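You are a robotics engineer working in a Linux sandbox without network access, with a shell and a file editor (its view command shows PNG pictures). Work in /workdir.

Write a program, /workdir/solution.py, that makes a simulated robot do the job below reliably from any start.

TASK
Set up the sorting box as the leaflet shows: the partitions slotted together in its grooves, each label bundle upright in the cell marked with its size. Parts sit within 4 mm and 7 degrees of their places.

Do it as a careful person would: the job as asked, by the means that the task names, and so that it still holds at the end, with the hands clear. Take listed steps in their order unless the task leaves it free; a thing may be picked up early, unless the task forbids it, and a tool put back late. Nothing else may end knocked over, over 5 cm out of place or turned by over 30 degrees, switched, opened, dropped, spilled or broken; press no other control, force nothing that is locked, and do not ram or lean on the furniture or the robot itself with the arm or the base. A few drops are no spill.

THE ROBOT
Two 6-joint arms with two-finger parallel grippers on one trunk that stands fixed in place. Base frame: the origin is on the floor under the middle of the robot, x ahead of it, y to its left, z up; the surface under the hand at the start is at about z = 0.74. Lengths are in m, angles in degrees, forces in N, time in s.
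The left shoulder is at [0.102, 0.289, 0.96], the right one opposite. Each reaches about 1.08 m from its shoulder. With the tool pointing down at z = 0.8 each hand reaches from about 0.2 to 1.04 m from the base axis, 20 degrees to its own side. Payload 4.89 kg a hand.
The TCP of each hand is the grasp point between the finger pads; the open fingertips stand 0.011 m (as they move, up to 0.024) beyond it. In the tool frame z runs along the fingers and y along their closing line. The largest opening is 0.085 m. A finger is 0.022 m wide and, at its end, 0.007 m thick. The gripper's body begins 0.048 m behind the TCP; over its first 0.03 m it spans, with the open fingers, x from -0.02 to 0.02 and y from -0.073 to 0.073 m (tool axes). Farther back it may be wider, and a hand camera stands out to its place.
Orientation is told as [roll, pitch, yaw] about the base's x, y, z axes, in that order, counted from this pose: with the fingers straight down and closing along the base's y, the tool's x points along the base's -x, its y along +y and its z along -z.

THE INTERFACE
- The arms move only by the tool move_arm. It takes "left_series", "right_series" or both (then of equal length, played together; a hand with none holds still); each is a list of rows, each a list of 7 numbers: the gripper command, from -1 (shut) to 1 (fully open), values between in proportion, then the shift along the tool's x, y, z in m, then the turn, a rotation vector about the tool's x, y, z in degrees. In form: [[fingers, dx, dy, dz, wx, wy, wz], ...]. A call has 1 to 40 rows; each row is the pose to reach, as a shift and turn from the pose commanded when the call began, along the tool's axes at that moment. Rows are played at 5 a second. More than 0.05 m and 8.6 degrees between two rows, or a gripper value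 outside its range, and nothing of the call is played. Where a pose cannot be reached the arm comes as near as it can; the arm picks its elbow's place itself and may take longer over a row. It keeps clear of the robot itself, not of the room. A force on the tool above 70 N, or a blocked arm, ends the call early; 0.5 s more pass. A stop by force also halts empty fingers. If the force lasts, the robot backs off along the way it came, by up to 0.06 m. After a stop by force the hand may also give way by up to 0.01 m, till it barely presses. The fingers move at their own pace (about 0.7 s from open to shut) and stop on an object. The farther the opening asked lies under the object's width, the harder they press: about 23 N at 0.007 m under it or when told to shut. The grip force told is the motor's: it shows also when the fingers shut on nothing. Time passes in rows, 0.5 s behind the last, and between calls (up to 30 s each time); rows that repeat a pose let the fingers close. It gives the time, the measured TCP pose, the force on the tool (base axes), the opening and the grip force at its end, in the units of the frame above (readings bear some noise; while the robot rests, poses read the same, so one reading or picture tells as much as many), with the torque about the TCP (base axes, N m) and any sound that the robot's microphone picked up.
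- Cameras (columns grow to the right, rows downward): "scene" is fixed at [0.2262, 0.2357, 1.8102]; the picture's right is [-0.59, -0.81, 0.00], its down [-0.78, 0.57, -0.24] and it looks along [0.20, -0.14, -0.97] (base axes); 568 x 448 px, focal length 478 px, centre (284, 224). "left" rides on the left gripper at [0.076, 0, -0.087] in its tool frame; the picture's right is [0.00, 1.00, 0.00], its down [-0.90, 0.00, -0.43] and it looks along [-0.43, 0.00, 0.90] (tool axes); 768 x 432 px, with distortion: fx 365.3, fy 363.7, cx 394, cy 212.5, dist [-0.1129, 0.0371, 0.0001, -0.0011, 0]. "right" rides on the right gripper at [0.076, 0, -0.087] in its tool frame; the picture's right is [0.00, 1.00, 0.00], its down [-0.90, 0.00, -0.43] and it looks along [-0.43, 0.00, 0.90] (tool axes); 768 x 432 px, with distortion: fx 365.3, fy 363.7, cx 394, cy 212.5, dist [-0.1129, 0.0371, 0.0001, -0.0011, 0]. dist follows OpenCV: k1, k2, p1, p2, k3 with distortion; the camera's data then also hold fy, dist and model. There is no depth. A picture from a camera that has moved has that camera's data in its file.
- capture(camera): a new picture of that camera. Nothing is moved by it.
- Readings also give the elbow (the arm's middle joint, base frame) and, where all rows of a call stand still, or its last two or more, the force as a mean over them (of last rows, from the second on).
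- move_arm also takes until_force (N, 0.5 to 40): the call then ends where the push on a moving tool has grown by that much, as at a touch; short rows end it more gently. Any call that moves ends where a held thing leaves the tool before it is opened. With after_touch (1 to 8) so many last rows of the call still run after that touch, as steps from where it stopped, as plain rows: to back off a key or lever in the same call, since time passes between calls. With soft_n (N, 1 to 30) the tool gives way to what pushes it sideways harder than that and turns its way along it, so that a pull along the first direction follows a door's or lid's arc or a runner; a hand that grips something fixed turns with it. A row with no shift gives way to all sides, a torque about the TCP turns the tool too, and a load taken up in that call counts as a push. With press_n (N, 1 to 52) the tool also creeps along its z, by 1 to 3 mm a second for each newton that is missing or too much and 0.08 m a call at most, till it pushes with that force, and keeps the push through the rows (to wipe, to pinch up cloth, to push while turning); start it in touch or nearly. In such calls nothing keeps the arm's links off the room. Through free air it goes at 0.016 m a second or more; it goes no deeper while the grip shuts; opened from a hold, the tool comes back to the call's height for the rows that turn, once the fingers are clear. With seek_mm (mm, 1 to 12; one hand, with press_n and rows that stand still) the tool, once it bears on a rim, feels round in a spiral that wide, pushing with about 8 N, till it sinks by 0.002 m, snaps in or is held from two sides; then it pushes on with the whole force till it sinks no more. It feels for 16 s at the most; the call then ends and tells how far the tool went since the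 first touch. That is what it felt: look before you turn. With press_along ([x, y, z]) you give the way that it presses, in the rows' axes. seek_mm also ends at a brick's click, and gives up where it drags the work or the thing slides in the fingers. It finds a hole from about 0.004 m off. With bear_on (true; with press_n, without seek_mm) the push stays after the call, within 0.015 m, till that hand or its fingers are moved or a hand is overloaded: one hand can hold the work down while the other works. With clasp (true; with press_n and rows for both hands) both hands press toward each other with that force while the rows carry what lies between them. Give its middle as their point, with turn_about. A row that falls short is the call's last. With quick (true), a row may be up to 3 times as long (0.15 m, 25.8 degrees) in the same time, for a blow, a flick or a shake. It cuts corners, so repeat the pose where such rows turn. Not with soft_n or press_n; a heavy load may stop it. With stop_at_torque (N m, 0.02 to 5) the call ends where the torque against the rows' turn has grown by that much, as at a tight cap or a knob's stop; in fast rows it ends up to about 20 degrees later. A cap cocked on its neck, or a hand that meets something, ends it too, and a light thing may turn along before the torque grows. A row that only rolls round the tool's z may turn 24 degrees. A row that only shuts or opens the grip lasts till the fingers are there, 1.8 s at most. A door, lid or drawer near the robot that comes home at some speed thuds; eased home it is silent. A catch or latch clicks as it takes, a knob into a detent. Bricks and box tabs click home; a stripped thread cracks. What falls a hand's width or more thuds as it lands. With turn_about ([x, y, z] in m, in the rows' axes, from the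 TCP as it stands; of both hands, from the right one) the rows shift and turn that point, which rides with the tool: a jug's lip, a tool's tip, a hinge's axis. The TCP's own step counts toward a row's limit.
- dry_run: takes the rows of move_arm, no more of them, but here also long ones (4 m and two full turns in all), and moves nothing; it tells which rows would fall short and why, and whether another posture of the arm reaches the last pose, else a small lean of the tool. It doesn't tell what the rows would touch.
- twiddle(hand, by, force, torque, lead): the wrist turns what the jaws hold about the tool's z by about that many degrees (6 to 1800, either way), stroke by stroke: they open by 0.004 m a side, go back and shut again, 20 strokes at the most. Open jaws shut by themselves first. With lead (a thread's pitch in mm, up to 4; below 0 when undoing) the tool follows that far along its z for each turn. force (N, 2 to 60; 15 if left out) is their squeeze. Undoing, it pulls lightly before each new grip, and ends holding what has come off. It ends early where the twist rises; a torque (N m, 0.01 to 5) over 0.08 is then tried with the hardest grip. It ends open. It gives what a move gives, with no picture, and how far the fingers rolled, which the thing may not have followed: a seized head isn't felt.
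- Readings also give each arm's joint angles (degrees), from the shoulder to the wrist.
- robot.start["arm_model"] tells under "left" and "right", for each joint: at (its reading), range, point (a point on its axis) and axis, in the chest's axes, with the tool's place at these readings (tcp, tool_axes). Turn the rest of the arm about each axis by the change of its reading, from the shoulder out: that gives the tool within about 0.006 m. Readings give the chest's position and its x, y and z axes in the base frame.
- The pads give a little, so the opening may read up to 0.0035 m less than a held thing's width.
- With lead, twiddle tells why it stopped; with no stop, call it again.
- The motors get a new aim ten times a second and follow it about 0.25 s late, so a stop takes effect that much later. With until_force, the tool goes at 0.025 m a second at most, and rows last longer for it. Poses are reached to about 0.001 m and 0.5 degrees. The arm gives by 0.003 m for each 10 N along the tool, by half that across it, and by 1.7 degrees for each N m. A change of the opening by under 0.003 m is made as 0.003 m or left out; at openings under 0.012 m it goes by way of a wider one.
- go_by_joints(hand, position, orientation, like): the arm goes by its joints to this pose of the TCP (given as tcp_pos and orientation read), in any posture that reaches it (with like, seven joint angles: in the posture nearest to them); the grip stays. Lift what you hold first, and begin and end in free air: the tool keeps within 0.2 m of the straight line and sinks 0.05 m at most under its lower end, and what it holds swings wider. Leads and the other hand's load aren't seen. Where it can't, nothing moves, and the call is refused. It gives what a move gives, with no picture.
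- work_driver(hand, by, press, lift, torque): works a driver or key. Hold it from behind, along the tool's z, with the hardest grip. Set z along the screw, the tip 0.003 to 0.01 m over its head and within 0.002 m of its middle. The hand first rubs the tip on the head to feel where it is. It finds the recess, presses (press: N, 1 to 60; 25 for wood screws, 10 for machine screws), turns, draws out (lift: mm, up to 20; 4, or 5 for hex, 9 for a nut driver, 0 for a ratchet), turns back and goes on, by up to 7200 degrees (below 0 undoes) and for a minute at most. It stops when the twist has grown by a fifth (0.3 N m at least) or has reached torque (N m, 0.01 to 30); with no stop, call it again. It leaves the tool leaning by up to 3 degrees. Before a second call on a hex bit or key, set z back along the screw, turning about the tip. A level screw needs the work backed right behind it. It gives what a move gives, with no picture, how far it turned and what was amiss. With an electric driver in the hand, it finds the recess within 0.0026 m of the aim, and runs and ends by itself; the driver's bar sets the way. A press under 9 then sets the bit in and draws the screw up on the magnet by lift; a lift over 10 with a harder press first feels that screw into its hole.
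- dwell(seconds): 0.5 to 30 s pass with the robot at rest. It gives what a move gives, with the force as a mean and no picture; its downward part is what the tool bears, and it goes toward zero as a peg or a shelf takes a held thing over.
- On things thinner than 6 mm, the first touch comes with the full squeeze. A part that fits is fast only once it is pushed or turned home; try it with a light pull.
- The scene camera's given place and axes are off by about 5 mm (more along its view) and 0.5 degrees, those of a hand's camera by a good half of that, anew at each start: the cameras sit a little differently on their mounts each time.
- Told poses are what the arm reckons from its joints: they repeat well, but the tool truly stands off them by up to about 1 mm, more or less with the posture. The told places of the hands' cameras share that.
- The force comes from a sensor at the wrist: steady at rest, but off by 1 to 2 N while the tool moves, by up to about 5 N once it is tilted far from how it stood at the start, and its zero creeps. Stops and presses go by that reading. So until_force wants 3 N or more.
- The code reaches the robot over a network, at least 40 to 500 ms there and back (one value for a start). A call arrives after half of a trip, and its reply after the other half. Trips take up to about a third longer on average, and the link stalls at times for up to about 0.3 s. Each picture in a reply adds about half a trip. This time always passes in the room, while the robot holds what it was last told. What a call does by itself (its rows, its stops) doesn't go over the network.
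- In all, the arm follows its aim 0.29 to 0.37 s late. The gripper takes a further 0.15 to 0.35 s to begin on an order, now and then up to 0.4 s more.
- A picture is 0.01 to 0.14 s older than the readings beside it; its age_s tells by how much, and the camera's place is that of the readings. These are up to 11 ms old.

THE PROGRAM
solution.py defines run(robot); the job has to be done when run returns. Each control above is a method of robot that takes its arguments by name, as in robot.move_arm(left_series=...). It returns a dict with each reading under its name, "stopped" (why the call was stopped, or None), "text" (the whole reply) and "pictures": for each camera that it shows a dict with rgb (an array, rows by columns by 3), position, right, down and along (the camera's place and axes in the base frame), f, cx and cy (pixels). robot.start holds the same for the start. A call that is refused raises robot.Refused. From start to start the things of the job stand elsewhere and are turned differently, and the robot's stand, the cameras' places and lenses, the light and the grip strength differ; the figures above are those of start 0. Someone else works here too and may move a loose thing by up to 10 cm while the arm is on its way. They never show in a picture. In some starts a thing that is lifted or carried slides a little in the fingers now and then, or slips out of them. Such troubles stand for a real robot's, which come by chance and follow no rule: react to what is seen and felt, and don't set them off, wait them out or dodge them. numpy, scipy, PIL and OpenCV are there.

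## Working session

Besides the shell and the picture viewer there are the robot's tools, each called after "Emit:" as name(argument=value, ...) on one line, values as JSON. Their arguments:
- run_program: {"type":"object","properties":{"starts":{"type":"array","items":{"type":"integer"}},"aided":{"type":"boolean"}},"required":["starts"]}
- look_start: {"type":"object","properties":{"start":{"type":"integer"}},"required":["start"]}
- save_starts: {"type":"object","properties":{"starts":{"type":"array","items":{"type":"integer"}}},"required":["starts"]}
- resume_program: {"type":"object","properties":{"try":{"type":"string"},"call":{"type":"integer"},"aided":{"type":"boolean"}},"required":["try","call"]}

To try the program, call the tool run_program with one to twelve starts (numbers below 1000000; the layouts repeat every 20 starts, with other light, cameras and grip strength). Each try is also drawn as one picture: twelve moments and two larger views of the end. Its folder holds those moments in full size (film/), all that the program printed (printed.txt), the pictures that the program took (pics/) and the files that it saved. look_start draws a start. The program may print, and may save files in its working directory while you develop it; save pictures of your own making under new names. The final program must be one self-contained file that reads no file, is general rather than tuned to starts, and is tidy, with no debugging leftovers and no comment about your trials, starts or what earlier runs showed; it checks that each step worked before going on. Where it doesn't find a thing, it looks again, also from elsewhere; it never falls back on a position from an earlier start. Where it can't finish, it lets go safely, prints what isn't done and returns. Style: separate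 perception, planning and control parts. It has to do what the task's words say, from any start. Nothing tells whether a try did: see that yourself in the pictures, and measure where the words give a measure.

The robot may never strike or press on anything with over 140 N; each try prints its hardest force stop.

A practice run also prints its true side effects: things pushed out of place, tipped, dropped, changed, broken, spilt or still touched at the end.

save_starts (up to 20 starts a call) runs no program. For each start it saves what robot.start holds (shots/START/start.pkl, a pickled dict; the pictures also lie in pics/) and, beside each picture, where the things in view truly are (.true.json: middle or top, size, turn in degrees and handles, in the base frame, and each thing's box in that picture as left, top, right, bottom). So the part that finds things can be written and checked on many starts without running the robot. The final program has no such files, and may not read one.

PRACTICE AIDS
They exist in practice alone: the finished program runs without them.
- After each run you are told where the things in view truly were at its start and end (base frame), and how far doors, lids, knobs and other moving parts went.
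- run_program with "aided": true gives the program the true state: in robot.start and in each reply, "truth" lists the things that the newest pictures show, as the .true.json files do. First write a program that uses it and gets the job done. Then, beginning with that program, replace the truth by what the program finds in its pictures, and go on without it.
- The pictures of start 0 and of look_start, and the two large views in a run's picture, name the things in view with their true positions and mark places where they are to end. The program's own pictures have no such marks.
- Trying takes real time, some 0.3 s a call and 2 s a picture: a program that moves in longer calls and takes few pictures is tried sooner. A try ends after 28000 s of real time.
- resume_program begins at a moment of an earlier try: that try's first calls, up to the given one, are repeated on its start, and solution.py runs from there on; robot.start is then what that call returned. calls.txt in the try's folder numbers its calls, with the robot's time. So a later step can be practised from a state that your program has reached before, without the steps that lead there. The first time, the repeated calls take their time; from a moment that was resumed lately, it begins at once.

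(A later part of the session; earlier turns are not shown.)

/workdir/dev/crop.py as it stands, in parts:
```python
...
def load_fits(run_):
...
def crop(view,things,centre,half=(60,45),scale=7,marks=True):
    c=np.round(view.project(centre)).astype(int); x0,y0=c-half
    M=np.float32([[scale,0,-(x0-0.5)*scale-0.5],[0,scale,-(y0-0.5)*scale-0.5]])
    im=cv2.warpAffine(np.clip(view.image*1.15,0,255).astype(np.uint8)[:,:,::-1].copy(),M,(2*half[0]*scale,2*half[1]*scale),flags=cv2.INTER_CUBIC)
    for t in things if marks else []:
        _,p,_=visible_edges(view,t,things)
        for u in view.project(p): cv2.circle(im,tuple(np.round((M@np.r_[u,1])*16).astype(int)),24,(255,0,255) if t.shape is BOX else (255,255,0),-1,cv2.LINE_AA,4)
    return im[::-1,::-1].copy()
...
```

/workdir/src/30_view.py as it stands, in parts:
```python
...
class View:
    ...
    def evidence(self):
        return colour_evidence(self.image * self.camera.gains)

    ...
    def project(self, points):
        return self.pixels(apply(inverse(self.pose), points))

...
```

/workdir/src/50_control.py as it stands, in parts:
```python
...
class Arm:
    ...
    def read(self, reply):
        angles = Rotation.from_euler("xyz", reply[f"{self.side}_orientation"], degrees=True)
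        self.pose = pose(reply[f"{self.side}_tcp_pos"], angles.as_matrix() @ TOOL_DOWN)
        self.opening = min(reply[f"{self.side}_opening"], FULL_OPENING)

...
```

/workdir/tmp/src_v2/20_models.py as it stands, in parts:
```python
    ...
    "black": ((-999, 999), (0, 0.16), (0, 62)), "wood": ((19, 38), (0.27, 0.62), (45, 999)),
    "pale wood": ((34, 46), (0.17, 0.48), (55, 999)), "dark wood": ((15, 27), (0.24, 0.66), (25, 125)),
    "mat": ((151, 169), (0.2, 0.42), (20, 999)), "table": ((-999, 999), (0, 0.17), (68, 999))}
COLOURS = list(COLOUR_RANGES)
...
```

```bash
cd /workdir && cat src/60_job.py; cat dev/debug.py
```

```text
# ======================================================================================
# The job
# ======================================================================================

class Job:
    """The left arm puts the parts in while the right one watches; that one also helps to fetch them."""

    def __init__(self, robot):
        self.scene = Scene()
        self.arms = self.arm, self.helper = Arm(robot, "left"), Arm(robot, "right")
        self.lookout = Lookout(robot, self.scene, self.arm, self.helper)
        self.failed = collections.defaultdict(list)    # the holds that came to nothing, by part
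        self.cleared = set()    # parts, each with a bundle that was moved out of its way
        self.entries = 0    # tries to put the held part in
        self.troubled = False

    def make_way_for(self, arm):
        self.lookout.park(self.helper if arm is self.arm else self.arm)

    def planner(self, arm):
        self.make_way_for(arm)
        reaches = functools.partial(arm.reaches, height=self.lookout.travel_height(arm))
        return Planner(self.scene, arm.side, reaches, self.failed)

    def rise(self, arm):
        arm.rise(self.lookout.travel_height(arm))

    # ---- handling

    def pick(self, arm, part, grasp):
        """Takes a part and lifts it."""
        tool = backed(part.pose @ inverse(grasp.hold), APPROACH)
        arm.grip = grasp.opening
        above = raised(tool, max(0, self.scene.level + TALLEST - lowest_point(tool, grasp.opening)))
        if not (arm.travel(above, self.lookout.travel_height(arm)) and (above[2, 3] == tool[2, 3] or arm.feel(tool))
                and arm.close_on(part.pose, grasp)):
            self.failed[part.name].append(grasp.hold)
            raise Mishap(f"the fingers have missed the {part.name}")
        arm.hold(part, grasp)
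        self.rise(arm)

    def set_down(self, arm, rest):
        """Puts the held part down in a pose on the mat."""
        part, tool = arm.part, rest @ inverse(arm.grasp.hold)
        arrived = arm.travel(raised(tool, TALLEST), self.lookout.travel_height(arm))
        arm.feel(raised(tool, 0.012), step=5 * MM, force=4)
        if arrived and gap(arm.pose, tool)[0] < 0.015:
            arm.feel(raised(tool, -8 * MM), step=2 * MM, force=4)
            part.pose = rest
            arm.let_go(arm.grasp.opening)
            self.rise(arm)
        else:
            raise Mishap(f"something is in the way of the {part.name}")

    def put_aside(self, arm):
        """Puts the held part down wherever there is room."""
        rest = next(self.planner(arm).rests(arm.part, arm.grasp, ATTITUDES), None)
        if rest is None:
            raise Mishap(f"there is no room to put the {arm.part.name} down")
        self.set_down(arm, rest)

    def hand_over(self):
        """Passes a partition from the right hand to the left one."""
        arm, helper, part = self.arm, self.helper, self.helper.part
        place, grasp = handover(part, helper.grasp)
        helper.travel(place @ inverse(helper.grasp.hold), self.lookout.travel_height(helper))
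        load = helper.load
        views = self.lookout.views_round(backed(load.pose @ inverse(grasp.hold), 0.1), 2)
        if not self.scene.track(views, load):
            raise Mishap(f"the {part.name} does not sit in the right hand as it should")
        arm.grip = grasp.opening
        if not (arm.move(backed(load.pose @ inverse(grasp.hold), APPROACH)) and arm.close_on(load.pose, grasp)):
            raise Mishap(f"the left hand has missed the {part.name}")
        helper.let_go(helper.grasp.width + 10 * MM, 0.12)
        arm.hold(part, grasp)

    def tool_for(self, place):
        """The left hand's pose that puts its part at a place in the box's axes."""
        return self.scene.box.pose @ place @ inverse(self.arm.grasp.hold)

    def enter(self, seat):
        """Lowers the left hand's part into its seat, looking after each stage. Tells if it went in."""
        arm, scene, part = self.arm, self.scene, self.arm.part
        for number, stage in enumerate(entry_stages(part)):
            arrived = arm.feel(*(self.tool_for(seat @ step) for step in stage), step=2 * MM)
            self.lookout.measure_load()
            actual = inverse(scene.box.pose @ seat) @ arm.load.pose
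            errors = apply(actual, part.shape.corners) - apply(stage[-1], part.shape.corners)
            if not arrived or np.linalg.norm(errors, axis=1).max() > 3 * MM:
                return False
            if number and not part.is_bundle:
                seat = seat @ pose(X * actual[0, 3])    # lengthwise, the groove now knows best
        opening = arm.grasp.width + 10 * MM
        height = release_height(scene, part, self.tool_for(seat), opening)
        arm.feel(self.tool_for(raised(seat, height or -1 * MM)), force=8)
        if arm.pose[2, 3] > self.tool_for(seat)[2, 3] + height + 2.5 * MM:
            return False
        part.pose = scene.box.pose @ seat
        arm.let_go(opening)
        return True

    def insert(self):
        """Carries the left hand's part to the box, puts it in and takes the hand away."""
        arm, part = self.arm, self.arm.part
        seat = choose_seat(self.scene, part, arm.grasp.hold)
        hover = seat @ entry_stages(part)[0][0]
        self.make_way_for(arm)
        arm.travel(raised(self.tool_for(hover), 0.012), self.lookout.travel_height(arm))
        self.lookout.bring_helper()
        for _ in range(6):
            if self.enter(seat):
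                self.rise(arm)
                return
            arm.rise(self.tool_for(hover)[2, 3])
        raise Mishap(f"the {part.name} does not go in")

    # ---- steps

    def find_move(self, part, choose):
        """The move that is chosen for a part by the first arm that has one."""
        return next(filter(None, (choose(self.planner(arm), part) for arm in self.arms)), None)

    def make_move(self, part, move):
        arm = self.arm if move.side == "left" else self.helper
        self.make_way_for(arm)
        self.pick(arm, part, move.grasp)
        if move.rest is not None:
            self.set_down(arm, move.rest)
        elif arm is self.helper:
            self.hand_over()

    def clear_round(self, part):
        """Moves a bundle away that stands close to a part. Tells if there was one to move."""
        for other in obstacles(self.scene, part):
            if (part, other) not in self.cleared and self.lookout.look_at(other):
                move = self.find_move(other, Planner.move_aside)
                if move:
                    self.make_move(other, move)
                    self.cleared.add((part, other))
                    return True
        return False

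    def fetch(self, part):
        """Does the next thing that it takes to get a part into the left hand, fit for the box."""
        if part.pose is None or not self.lookout.look_at(part):
            self.lookout.search_for(part)
        if not self.scene.is_seated(part):
            move = self.find_move(part, Planner.move)
            if move and move.grasp.cost < AWKWARD or not self.clear_round(part):
                if not move:
                    raise Mishap(f"there is no room to take the {part.name}")
                self.make_move(part, move)

    def check(self, part):
        """Finds out where a part is that was let go of or has fallen."""
        if not self.lookout.look_at(part):
            self.lookout.search_for(part)

    def recover(self):
        """Gets the hands clear after a mishap, and finds what has fallen or moved."""
        for arm in self.arms:
            arm.catch_up()
        fallen = [arm.part for arm in self.arms if arm.has_lost_part]
        for arm in self.arms:
            if arm.has_lost_part:
                self.scene.note_fall(arm.part, arm.load.pose)
                arm.hold(None)
            self.rise(arm)
        if self.helper.part:
            self.put_aside(self.helper)
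        for part in fallen:
            self.check(part)
        if not fallen:
            self.lookout.survey()

    def advance(self, part):
        """Takes the next step that brings a part to its seat. Tells if it is there."""
        arm = self.arm
        from_above = arm.part is part and arm.grasp.hold[2, 2] < -0.85
        if from_above and self.entries < 2:
            self.entries += 1
            self.insert()
            if not self.scene.track(self.lookout.view_box(), part):
                self.check(part)
        elif arm.part:
            self.put_aside(arm)
        elif not self.scene.is_seated(part):
            self.entries = 0
            self.fetch(part)
        return self.scene.is_seated(part)

    def persist(self, step, tries):
        """Repeats a step until it tells that its work is done, and gets over mishaps on the way."""
        for _ in range(tries):
            try:
                if self.troubled:
                    self.recover()
                    self.troubled = False
                if step():
                    return True
            except Mishap as mishap:
                print(f"Trying again: {mishap}.")
                self.troubled = True
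        return False

    def install(self, part):
        """Works on a part until it is in its seat. The job can go on without a bundle."""
        try:
            if not self.persist(functools.partial(self.advance, part), 16):
                raise GiveUp(f"the {part.name} could not be put in")
        except GiveUp as reason:
            if not part.is_bundle:
                raise
            print(f"Going on for now: {reason}.")

    def do(self):
        if not self.persist(self.lookout.get_ready, 3):
            raise GiveUp("the box is not seen well enough")
        for _ in range(3):
            for part in self.scene.parts:
                self.install(part)
            if self.persist(self.lookout.inspect, 1):
                return
        raise GiveUp("not all parts are in their seats")

    def finish(self):
        """Puts down what the hands still hold and takes them away from the work."""
        for arm in self.arms:
            with contextlib.suppress(Mishap):
                if arm.part:
                    self.rise(arm)
                    self.put_aside(arm)
            with contextlib.suppress(Mishap):
                if arm.part:
                    arm.feel(raised(arm.aim, self.scene.level - arm.aim[2, 3]))
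            with contextlib.suppress(Mishap):
                if arm.part:
                    arm.let_go(arm.grasp.opening)
                self.lookout.park(arm)


def run(robot):
    job = Job(robot)
    try:
        job.do()
    except (GiveUp, robot.Refused) as reason:
        print(f"Giving up: {reason}.")
    job.finish()
    missing = [part.name for part in job.scene.parts if not job.scene.is_seated(part)]
    print("Not in place: " + ", ".join(missing) if missing else "All parts are in their places.")


# ---------------------------------------------------------------- development hooks
import time as _time, pickle as _pickle, traceback as _tb
np.set_printoptions(precision=1, suppress=True, linewidth=200)
_LOG = open("log.txt", "w"); _N = [0]; _JOB = [None]; _T = [0.0]; _CALLS = []
def _log(*a): print("%6.1f" % _T[0], *a, file=_LOG, flush=True)
def _tw(p):
    t = to_twist(p); return "%s %s" % (t[:3] * 1e3, np.degrees(t[3:]))
def _draw(views, things, tag):
    ims = []
    for view in views:
        im = np.clip(view.image, 0, 255).astype(np.uint8)[:, :, ::-1].copy()
        for t in things:
            if t is None or t.pose is None: continue
            _, p, _ = visible_edges(view, t, _JOB[0].scene.others(t))
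            for u in view.project(p): cv2.circle(im, tuple(np.round(u * 16).astype(int)), 8, (255, 0, 255), -1, cv2.LINE_AA, 4)
        ims.append(im[::-1, ::-1])
    while len(ims) % 2: ims.append(ims[0] * 0)
    _N[0] += 1
    cv2.imwrite("dbg_%03d_%s.jpg" % (_N[0], tag), np.vstack([np.hstack(ims[i:i + 2]) for i in range(0, len(ims), 2)]))
    return "dbg%d" % _N[0]
def _wrap(owner, name, after=None, before=None):
    f = getattr(owner, name) if not isinstance(owner, dict) else owner[name]
    def g(*a, **k):
        if before: before(*a, **k)
        r = f(*a, **k)
        if after: after(r, *a, **k)
        return r
    if isinstance(owner, dict): owner[name] = g
    else: setattr(owner, name, g)
def _keep(kind, r, views, thing, others, *rest):
    _CALLS.append(dict(kind=kind, t=_T[0], views=[(v.n, v.pose, v.hands, v.camera.gains) for v in views], name=thing.name, racked=thing.shape in RACKED.values(), pose=thing.pose,
                       others=[(o.name, o.shape is HOLDERS[LONG], o.pose) for o in others], rest=rest, found=r[0] and r[0].pose, q=r[1]))
_G = globals()
_wrap(_G, "follow", lambda r, v, t, *a: (_log("   follow", t.name, "q%.2f" % r[1], _tw(inverse(t.pose) @ r[0].pose)), _keep("follow", r, v, t, *a)))
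_wrap(_G, "search", lambda r, v, t, *a: (_log("   search", t.name, "q%.2f" % r[1], r[0] and _tw(r[0].pose)), _keep("search", r, v, t, *a)))
_wrap(_G, "search_fallen", lambda r, v, t, *a: (_log("   search_fallen", t.name, "q%.2f" % r[1], r[0] and _tw(r[0].pose), _draw(v, [r[0]], "fallen")), _keep("fallen", r, v, t, *a)))
_wrap(Planner, "move", lambda r, s, p: _log("  plan", s.side, p.name, r and ("grasp", _tw(r.grasp.hold), round(r.grasp.width * 1e3), round(r.grasp.opening * 1e3), "cost %.1f" % r.grasp.cost, r.rest is not None and _tw(r.rest))))
_wrap(_G, "release_height", lambda r, *a: _log("  release height %.1f" % (r * 1e3)))
_wrap(Scene, "calibrate", lambda r, s, v: _log("  calibrate", r, "fix", _tw(v[0].camera.fix), "box", _tw(s.box.pose), edge_support(v, s.box, s.others(s.box))))
_wrap(Scene, "take_stock", lambda r, s, v: _log("  stock", _draw(v, [s.box] + s.others(s.box), "stock"), "missing", [p.name for p in s.parts if p.pose is None]))
_wrap(Scene, "track_held", lambda r, s, v, p, c: _log("  held vs seat", r, _tw(inverse(s.seat_of(p)) @ p.pose), _draw(v, [s.box, p], "held")))
_wrap(Scene, "track", lambda r, s, v, p, *a: len(v) <= 4 and p.pose is not None and _log("  track", p.name, r, "seated", s.is_seated(p), _tw(inverse(s.seat_of(p)) @ p.pose), _draw(v, [p], "track") if len(v) <= 2 or not r else ""))
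_STATES = []
def _state(s, p):
    sc = s.scene; _STATES.append(dict(t=_T[0], side=s.side, part=p.name, box=sc.box.pose, parts=[q.pose for q in sc.parts], holders=[(h.shape is HOLDERS[LONG], h.pose) for h in sc.holders], overview=[(v.n, v.pose, v.hands, v.camera.gains) for v in sc.overview]))
_wrap(Planner, "move", None, _state)
_wrap(Lookout, "view", lambda r, s, *a: setattr(r, "n", s.robot.n))
_wrap(Mishap, "__init__", None, lambda s, *a: _log("MISHAP", *a))
for _o, _ns in ((Job, ("pick", "insert", "set_down", "install", "put_aside", "hand_over", "recover", "finish")), (Lookout, ("survey", "look_at", "search_for", "inspect"))):
    for _n in _ns:
        _wrap(_o, _n, None, (lambda n: lambda s, *a, **k: _log(">", n, *[x.name if isinstance(x, Thing) else x.side for x in a if isinstance(x, (Thing, Arm))]))(_n))
_SAB = {}; _PLAN = {}; _PHASE = [None]
def _sabotage(arm, k):
    """_PLAN[name] = (phase, share): opens the fingers on the way."""
    if arm.side != "left" or not arm.part or arm.part.name not in _PLAN or _PHASE[0] != "insert": return False
    phase, share = _PLAN[arm.part.name]; rows = k["left_series"]
    if (phase == "entry") != ("until_force" in k): return False
    del _PLAN[arm.part.name]; n = max(1, int(len(rows) * share)); wide = 2 * (arm.grasp.width + 0.012) / FULL_OPENING - 1
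    tail = (rows + [rows[-1]] * 5)[n:n + 4]
    k["left_series"] = rows[:n] + [[wide, *r[1:]] for r in tail] + [[wide, *tail[-1][1:]]] * 3 + [[-1, *tail[-1][1:]]] * 6
    k.pop("until_force", None); print("SABOTAGE", arm.part.name, phase, round(share, 2)); return True
def _plan_sabotage(robot):
    rng = np.random.default_rng(int(abs(sum(robot.start["left_tcp_pos"]) + sum(robot.start["right_tcp_pos"])) * 1e4) + _SAB.get("seed", 0))
    for part in parts_in_order():
        if rng.random() < _SAB.get("bundle" if part.is_bundle else "partition", 0):
            _PLAN[part.name] = ("entry" if rng.random() < _SAB.get("entry", 0) else "carry", rng.uniform(*_SAB.get("share", (0, 0.8))))
_wrap(Job, "insert", None, lambda s: _PHASE.__setitem__(0, "insert"))
_wrap(Job, "advance", None, lambda s, p: _PHASE.__setitem__(0, None))
_wrap(Job, "recover", None, lambda s: _PHASE.__setitem__(0, None))
class _Robot:
    def dwell(s, **k):
        s.n += 1; r = s.r.dwell(**k); _T[0] = r["time"]; return r
    def __init__(s, robot): s.r = robot; s.start = robot.start; s.Refused = robot.Refused; s.n = 0; s.caps = []
    def __getattr__(s, name): return getattr(s.r, name)
    def capture(s, **k):
        s.n += 1; r = s.r.capture(**k); j = _JOB[0]
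        s.caps.append(dict(n=s.n, side=k["camera"], hands=[(a.pose, a.opening) for a in (j.arm, j.helper)]))
        _log("     #%d capture" % s.n, k["camera"]); return r
    def dry_run(s, **k):
        s.n += 1; r = s.r.dry_run(**k)
        if "fall short" in r["text"]: _log("     #%d dry" % s.n, r["text"][:150])
        return r
    def move_arm(s, **k):
        side = "left" if "left_series" in k else "right"; arm = _JOB[0].arm if side == "left" else _JOB[0].helper
        dropped = _sabotage(arm, k)
        s.n += 1; r = s.r.move_arm(**k); _T[0] = r["time"]
        if dropped: r["stopped"] = "SABOTAGE drop"
        row = np.array(k[side + "_series"][-1]); aim = arm.aim @ from_twist(np.r_[row[1:4], np.radians(row[4:])]); arm.read(r)
        _log("     #%d %s rows %d%s at" % (s.n, side[0], len(k[side + "_series"]), " feel" * ("until_force" in k)), arm.pose[:3, 3] * 1e3, "off", _tw(inverse(aim) @ arm.pose), "op %.1f" % (arm.opening * 1e3),
             "F", np.array(r[side + "_contact_force"]), "j7 %.0f" % r[side + "_joint angles"][-1], (r["stopped"] or "")[:70], *["%s: %s" % (key, str(r[key])[:80]) for key in r if "sound" in key or "reach" in key or "heard" in key])
        return r
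_wrap(Job, "__init__", lambda r, s, *a: _JOB.__setitem__(0, s))
_run = run
def run(robot):
    t0 = _time.process_time(); robot = _Robot(robot); _plan_sabotage(robot)
    try: _run(robot)
    except Exception: print(_tb.format_exc()[-1500:])
    _pickle.dump(robot.caps, open("caps.pkl", "wb")); _pickle.dump(_CALLS, open("fits.pkl", "wb")); _pickle.dump(_STATES, open("states.pkl", "wb"))
    print("calls", robot.n, "pics", len(robot.caps), "cpu %.0f" % (_time.process_time() - t0))
```

```bash
cd /workdir && cat dev/crop.py dev/crop2.py dev/lg.sh dev/t10.py dev/common.py; ls runs
```

```text
# crop.py RUN index_of_fit... : big crops round a held/tracked thing with its fit drawn
exec(open('/workdir/dev/common.py').read())
def shapes():
    d={p.name:p.shape for p in parts_in_order()}; d['box']=BOX; return d
def load_fits(run_):
    V,ns,cams=load_run(run_); F=pickle.load(open(run_+'/fits.pkl','rb')); S=shapes()
    def build(f):
        views=[]
        for n,p,h,g in f['views']:
            v=V[n]; v.pose=p; v.hands=h; v.camera.gains=g; views.append(v)
        others=[Thing(n,S.get(n) or HOLDERS[LONG if l else CROSS],p) for n,l,p in f['others']]
        shape=S[f['name']]; shape=RACKED[shape] if f['racked'] else shape
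        return views,Thing(f['name'],shape,f['pose']),Thing(f['name'],shape,f['found']),others
    return F,build
def crop(view,things,centre,half=(60,45),scale=7,marks=True):
    c=np.round(view.project(centre)).astype(int); x0,y0=c-half
    M=np.float32([[scale,0,-(x0-0.5)*scale-0.5],[0,scale,-(y0-0.5)*scale-0.5]])
    im=cv2.warpAffine(np.clip(view.image*1.15,0,255).astype(np.uint8)[:,:,::-1].copy(),M,(2*half[0]*scale,2*half[1]*scale),flags=cv2.INTER_CUBIC)
    for t in things if marks else []:
        _,p,_=visible_edges(view,t,things)
        for u in view.project(p): cv2.circle(im,tuple(np.round((M@np.r_[u,1])*16).astype(int)),24,(255,0,255) if t.shape is BOX else (255,255,0),-1,cv2.LINE_AA,4)
    return im[::-1,::-1].copy()
if __name__=='__main__':
    F,build=load_fits(sys.argv[1]); rows=[]
    for t in map(float,sys.argv[3:]):
        f=[f for f in F if abs(f['t']-t)<0.06 and f['name']!='box'][-1]
        views,_,found,others=build(f)
        rows.append(np.hstack([crop(v,[found]+others,apply(found.pose,np.zeros(3)),(80,60),5) for v in views[:2]]))
    cv2.imwrite(sys.argv[2],np.vstack(rows))
# crop2.py RUN out name@t ... : crops of all views of a fit
__name__='x'
exec(open('/workdir/dev/crop.py').read())
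F,build=load_fits(sys.argv[1]); ims=[]
half=tuple(map(int,os.environ.get('HALF','100,75').split(','))); sc=int(os.environ.get('SC',3))
for a in sys.argv[3:]:
    name,t=a.split('@'); f=[f for f in F if abs(f['t']-float(t))<0.06 and (f['name']==name or f['name'].endswith(' '+name) or f['name'].startswith(name+' '))][-1]
    views,_,found,others=build(f)
    ims+=[crop(v,[found]+([o for o in others] if os.environ.get('ALL') else []),found.middle,half,sc,not os.environ.get('BARE')) for v in views]
n=int(os.environ.get('COLS',2))
while len(ims)%n: ims.append(ims[0]*0)
cv2.imwrite(sys.argv[2],np.vstack([np.hstack(ims[i:i+n]) for i in range(0,len(ims),n)]))
#!/bin/bash
# condensed log: lg.sh dir [from_time] [to_time]   (env P = pattern, W = width)
awk -v a=${2:-0} -v b=${3:-99999} '$1>=a && $1<=b' $1/log.txt | grep -E "${P:-stopped|search|held vs|track|plan|release|MISHAP|> |calib|sound|stock|dry|reach}" | sed -E 's/ +/ /g; s/\[ /[/g; s/ \]/]/g; s/ partition//; s/bundle //; s/stopped in row ([0-9]+) \([a-z ]+\): the /STOP\1 /' | uniq | cut -c1-${W:-160}
__name__='x'
exec(open('/workdir/dev/crop.py').read())
for run_ in sys.argv[1:]:
    F,build=load_fits(run_)
    for f in F:
        if 'partition' not in f['name'] or f['found'] is None or f['q']<0.6 or f['racked']: continue
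        views,_,found,others=build(f)
        s=[edge_support([v],found,others) for v in views]
        good=[a for a,n in s if n>=25]
        if good and min(good)<0.62 and len(views)<=4: print(run_[5:],f['t'],f['kind'],f['name'][:10],'q%.2f'%f['q'],'z%.0f'%(found.pose[2,3]*1e3),' '.join('%.2f/%d'%x for x in s))
import sys,glob,pickle,time,os
os.chdir('/workdir')
exec(''.join(open(f).read() for f in sorted(glob.glob('/workdir/src/[0-9]*.py'))),globals())
np.set_printoptions(precision=2,suppress=True,linewidth=200)
DOWN_=np.diag([-1.,1,-1])
def toolpose(d,side='left'): return pose(d[side+'_tcp_pos'],Rotation.from_euler('xyz',d[side+'_orientation'],degrees=True).as_matrix()@DOWN_)
def load_survey(path,cam=None):
    S=pickle.load(open(path,'rb')); cam=cam or Camera()
    views=[View(d['pic'],cam,[(toolpose(d),gripper_blocks(min(d['left_opening'],0.085)))]) for d in S]
    T={}
    for d in S:
        for t in d['truth']:
            if 'centre' in t and 'yaw' in t: T[(t['name'],tuple(np.round(t['centre'],2)))]=t
    return views,list(T.values()),cam
def draw(view,things,scale=2,others=(),crop=None):
    im=cv2.resize(np.clip(view.image,0,255).astype(np.uint8)[:,:,::-1],None,fx=scale,fy=scale,interpolation=cv2.INTER_CUBIC)
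    for t in things:
        if t.pose is None: continue
        seen,p,_=visible_edges(view,t,[o for o in [*things,*others] if o.pose is not None])
        for u in view.project(p): cv2.circle(im,tuple(np.round(((u+0.5)*scale-0.5)*16).astype(int)),int(12),(255,0,255),-1,cv2.LINE_AA,4)
    return im[::-1,::-1].copy()
import json
def load_run(path,cams=None):
    """-> dict call number -> View"""
    cams=cams or {'left':Camera(),'right':Camera()}; out={}
    class Lazy(dict):
        def __missing__(s,n):
            c=caps[n]; f=sorted((g[:-5] for g in glob.glob(path+'/pics/*.json') if '/000_' not in g and 'true' not in g),key=lambda g:int(g.split('/')[-1].split('_')[0]))[list(caps).index(n)]
            pic=json.load(open(f+'.json')); pic['rgb']=cv2.imread(f+'.png')[:,:,::-1]
            s[n]=View(pic,cams[c['side']],[(p,gripper_blocks(o)) for p,o in c['hands']]); s[n].tool=c['hands'][0][0]; return s[n]
    caps={c['n']:c for c in pickle.load(open(path+'/caps.pkl','rb'))}
    return Lazy(),list(caps),cams
def tw(p):
    t=to_twist(p); return "%s %s"%(t[:3]*1e3,np.degrees(t[3:]))
002_start0
003_start0
004_start0
005_start0
006_start22
006_start23
007_start22
007_start23
007_start24
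007_start25
007_start29
007_start35
008_start27
009_start27
010_start27
011_start40
011_start42
011_start43
011_start45
011_start46
011_start54
012_start43
013_start43
014_start43
014_start44
014_start45
014_start46
014_start48
014_start54
015_start43
015_start44
015_start48
015_start57
016_start44
016_start48
016_start54
016_start61
```

```bash
cd /workdir && BARE=1 HALF=110,80 SC=3 COLS=2 python dev/crop2.py runs/016_start44 tmp/a.png right@562.1 && BARE=1 HALF=110,80 SC=3 COLS=2 python dev/crop2.py runs/016_start48 tmp/b.png right@528.0 && P='follow|search|MISHAP|> |track' dev/lg.sh runs/016_start44 520 900 | head -90
```

```text
 527.2 > insert
 532.6 MISHAP the right cross has slipped out of the fingers
 532.6 > recover
 535.0 > look_at right cross
 542.4 follow right cross q0.40 [-12.2 8.1 -5.2] [-0.3 2.9 -14.3]
 542.4 track right cross False seated False [-0.6 -28.4 -8.8] [-0.6 5. -14.] dbg25
 562.1 follow box q0.78 [-0. -0.1 0.] [-0. -0. -0.]
 562.1 search_fallen right cross q0.72 [434.3 72.6 800.5] [65.2 -81.3 93.3] dbg26
 562.1 > look_at right cross
 575.2 follow right cross q0.62 [0.8 0.1 -0.4] [1.5 0.7 0.8]
 575.2 track right cross False seated False [-6.2 -90.5 38.9] [-72.4 -56.9 -45.8] dbg27
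 594.0 follow box q0.79 [0.1 -0.1 0.] [-0. 0. 0.]
 594.0 search_fallen right cross q0.64 [443.1 43.4 802.3] [-105.8 43.4 64.1] dbg28
 594.0 follow right cross q0.64 [1.3 0.1 -0.5] [1.3 0.2 0.7]
 594.0 track right cross True seated False [-5.6 -91. 40.] [-71.4 -56.7 -44.6] 
 606.7 > pick right right cross
 614.3 MISHAP the fingers have missed the right cross
 614.3 > recover
 618.7 > survey
 632.5 search box q0.73 [429. 6. 749.8] [0.2 -0. -89.]
 632.5 follow box q0.80 [0. -0. 0.] [0. -0. 0.1]
 652.2 follow box q0.84 [0. 0.2 0.] [-0. 0. -0.]
 652.2 follow long q0.80 [-0.9 0.4 -1.1] [0.1 1.3 -0.2]
 652.2 follow left cross q0.95 [0.1 -0.2 0.6] [-0.5 -0.4 0.1]
 652.2 follow right cross q0.66 [-0.5 0.1 0.5] [-2.6 -2.8 -1.8]
 652.2 follow S q0.84 [-0.1 -0. -0.] [0.1 0. -0.]
 652.2 follow M q0.98 [-0.1 -0.2 -0.] [-0.1 -0. 0.2]
 652.2 follow L q0.82 [-0. -0.1 -0.] [0.1 -0. 0.]
 652.2 follow XL q0.97 [-0. 0. -0.] [0.1 -0.1 -0.3]
 652.2 follow XXL q0.65 [-0.1 0. 0.1] [0.2 -0.1 0.]
 652.2 follow XXXL q1.01 [0. -0. -0.] [0. -0. -0.]
 652.2 > look_at right cross
 669.1 follow right cross q0.69 [-0.4 -0.3 -1.7] [0.2 0.2 1.7]
 669.1 track right cross False seated False [-5.9 -90.5 39.5] [-74.3 -59.5 -45.9] dbg30
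 688.4 follow box q0.80 [0. 0. 0.] [-0. 0. 0.]
 688.4 search_fallen right cross q0.66 [432.8 77.3 793.6] [65.6 58.7 -48.] dbg31
 688.4 follow right cross q0.62 [1.3 -0.3 0.1] [-1. 1.3 -0.5]
 688.4 track right cross True seated False [-5.6 -90.4 40.9] [-74.3 -58.5 -47.6] 
 701.0 > pick right right cross
 717.0 MISHAP the fingers have missed the right cross
 717.0 > recover
 721.4 > survey
 736.9 search box q0.73 [429.2 5.8 750.1] [0.2 -0.1 -89.]
 736.9 follow box q0.79 [0. -0.3 0.] [0. -0. 0.]
 756.7 follow box q0.84 [-0.1 0.1 -0.] [-0. 0. 0.]
 756.7 follow long q0.82 [-1. 0.1 -1.2] [-0.3 1.5 -0.3]
 756.7 follow left cross q0.96 [-0.3 -0.1 -0.1] [-0.4 0. 0.1]
 756.7 follow right cross q0.66 [-1.5 1.1 1.] [0.8 -1.3 -0.5]
 756.7 follow S q0.81 [0. 0.1 -0.1] [0. -0.1 -0.]
 756.7 follow M q0.98 [-0. 0.2 0.] [0.2 0. -0.3]
 756.7 follow L q0.82 [0. 0.1 0.] [-0.1 -0.1 -0.]
 756.7 follow XL q0.93 [-0. 0.2 0.] [0.2 0. -0.4]
 756.7 follow XXL q0.64 [0.1 -0.1 0.] [0. 0. 0.2]
 756.7 follow XXXL q1.01 [-0.1 0. 0.] [0.1 0. -0.1]
 756.7 > look_at right cross
 773.6 follow right cross q0.66 [-1.3 -1.1 0.4] [-0.8 3.7 1.4]
 773.6 track right cross False seated False [-5.4 -89.4 39.1] [-74.1 -60.2 -46.7] dbg33
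 792.6 follow box q0.80 [0.1 0.4 0.] [-0. -0. 0.]
 792.6 search_fallen right cross q0.65 [430.9 30.4 796.9] [-94.8 55.6 53.2] dbg34
 792.6 follow right cross q0.58 [1.4 -0.1 -0.2] [-0.8 -0.3 -0.2]
 792.6 track right cross False seated False [-5.1 -89.5 39.1] [-74.1 -60.2 -46.7] dbg35
 792.6 > search_for right cross
 792.6 > survey
 801.8 search box q0.74 [429.4 6.2 751.] [0.3 -0. -89.]
 801.8 follow box q0.75 [0.1 -0.1 0.] [0. -0. 0.]
 821.5 follow box q0.79 [0.2 -0.1 -0.] [-0. 0. 0.]
 821.5 follow long q0.66 [0.2 0.5 0.1] [0.7 -0.4 0.1]
 821.5 follow left cross q0.95 [0.1 0. -0.1] [0.2 0.1 0.]
 821.5 follow S q0.80 [-0. -0.1 0.] [-0.1 0.1 -0.1]
 821.5 follow M q0.98 [0. -0.2 -0.1] [-0.2 -0.1 0.2]
 821.5 follow L q0.85 [-0. -0.1 -0.1] [0. 0.1 0.1]
 821.5 follow XL q0.96 [0. -0.2 -0.1] [-0.2 -0.1 0.5]
 821.5 follow XXL q0.66 [0. -0.2 -0.] [0.1 -0. -0.1]
 821.5 follow XXXL q1.01 [0.1 0. -0.1] [-0. -0. -0.1]
 821.5 search right cross q0.53 [650.5 60.2 752.4] [0. -0.1 69.6]
 821.5 search right cross q0.56 [661.8 62.9 766.3] [-9.5 -30.9 68.7]
 821.5 > look_at right cross
 840.8 follow right cross q0.67 [-0.7 -4. 5.7] [-10.4 -1.8 -3.5]
 840.8 track right cross False seated False [233.7 77. 4.7] [-9.8 -30.8 67.7] dbg37
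 859.9 follow box q0.63 [0.2 -0.1 0.] [-0. 0. 0.1]
 859.9 search_fallen right cross q0.58 [655.9 57.4 760.] [-13.2 -7.7 63.6] dbg38
 859.9 follow right cross q0.47 [0.8 -1.1 0.8] [-1.1 3.4 1.5]
 859.9 track right cross False seated False [233.8 76.9 4.7] [-9.8 -30.8 67.7] dbg39
 876.5 search_fallen right cross q0.75 [434.4 73.2 799.] [70.8 55.1 -43.1] dbg40
 888.3 > pick right right cross
```

View /workdir/tmp/a.png

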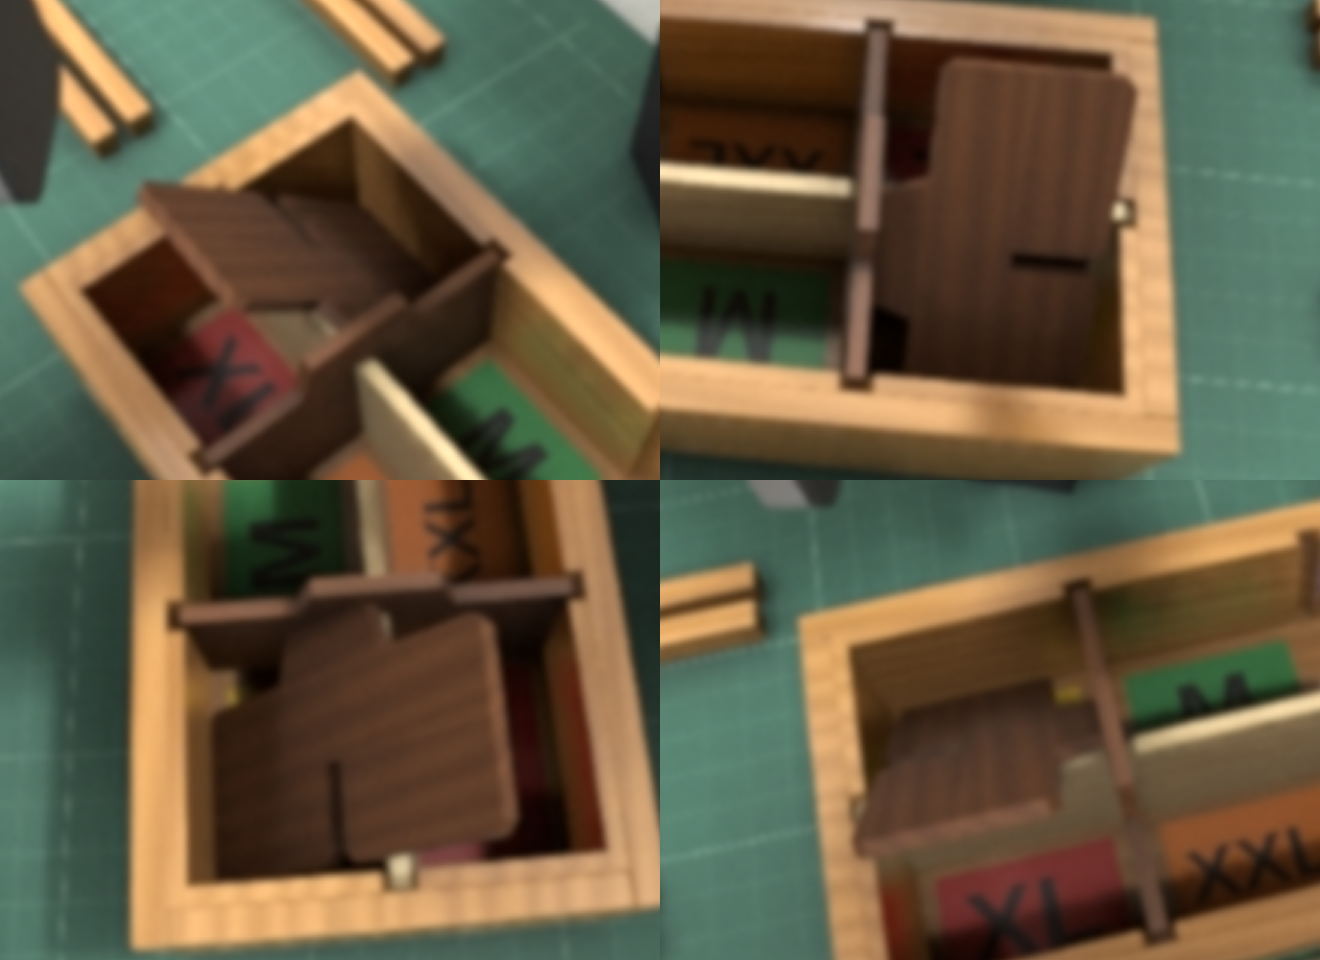

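View /workdir/tmp/b.png

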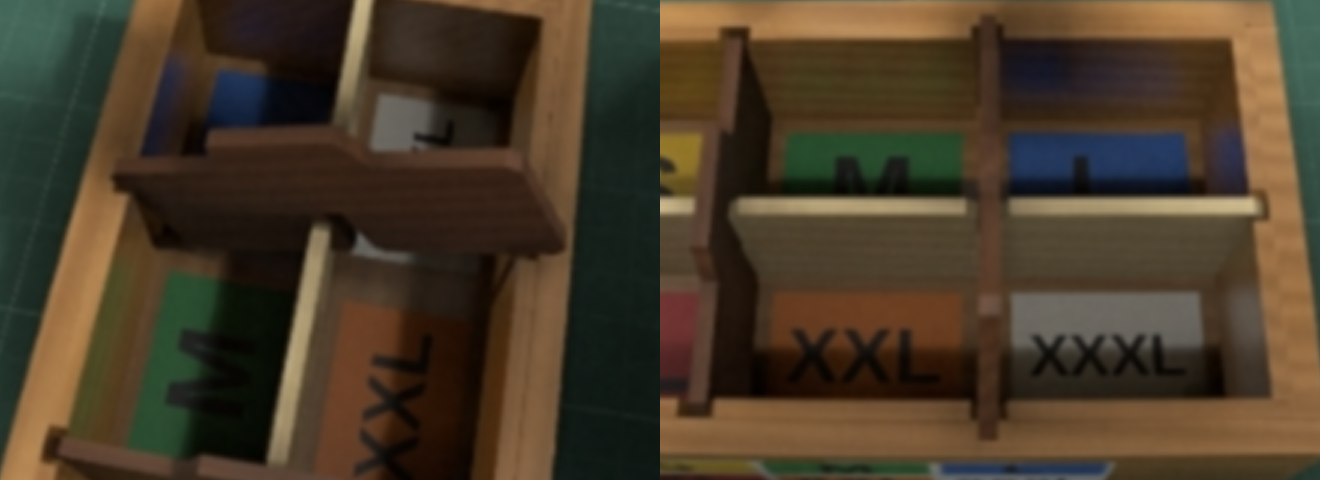

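```bash
cd /workdir && cat > dev/t11.py <<'E'
__name__='x'
exec(open('/workdir/dev/crop.py').read())
ims=[]
for run_,name,t in [('runs/016_start44','right cross',562.1),('runs/016_start48','right cross',528.0)]:
    F,build=load_fits(run_)
    f=[f for f in F if abs(f['t']-t)<0.06 and f['name'].startswith(name)][-1]
    views,_,found,others=build(f)
    for v in views[:3]:
        c=np.round(v.project(found.middle)).astype(int); x0,y0=np.maximum(c-(110,80),0)
        sl=np.s_[y0:y0+160,x0:x0+220]
        e=v.evidence[sl]; hsv=cv2.cvtColor(v.image*v.camera.gains,cv2.COLOR_RGB2HSV)[sl]
        a=np.dstack([(e[...,COLOURS.index(k)].astype(int)+100)*1.27 for k in ('pale wood','wood','dark wood')]).astype(np.uint8)
        h=cv2.applyColorMap(np.clip(((hsv[...,0]+60)%360-60-5)*255/40,0,255).astype(np.uint8),cv2.COLORMAP_JET)
        s=cv2.applyColorMap(np.clip(hsv[...,1]*255/0.8,0,255).astype(np.uint8),cv2.COLORMAP_JET)
        row=np.hstack([cv2.resize(x[::-1,::-1],(400,290)) for x in (a,h,s)]); ims.append(row)
cv2.imwrite('tmp/a.png',np.vstack(ims))
E
python dev/t11.py
```

```text
(no output)
```

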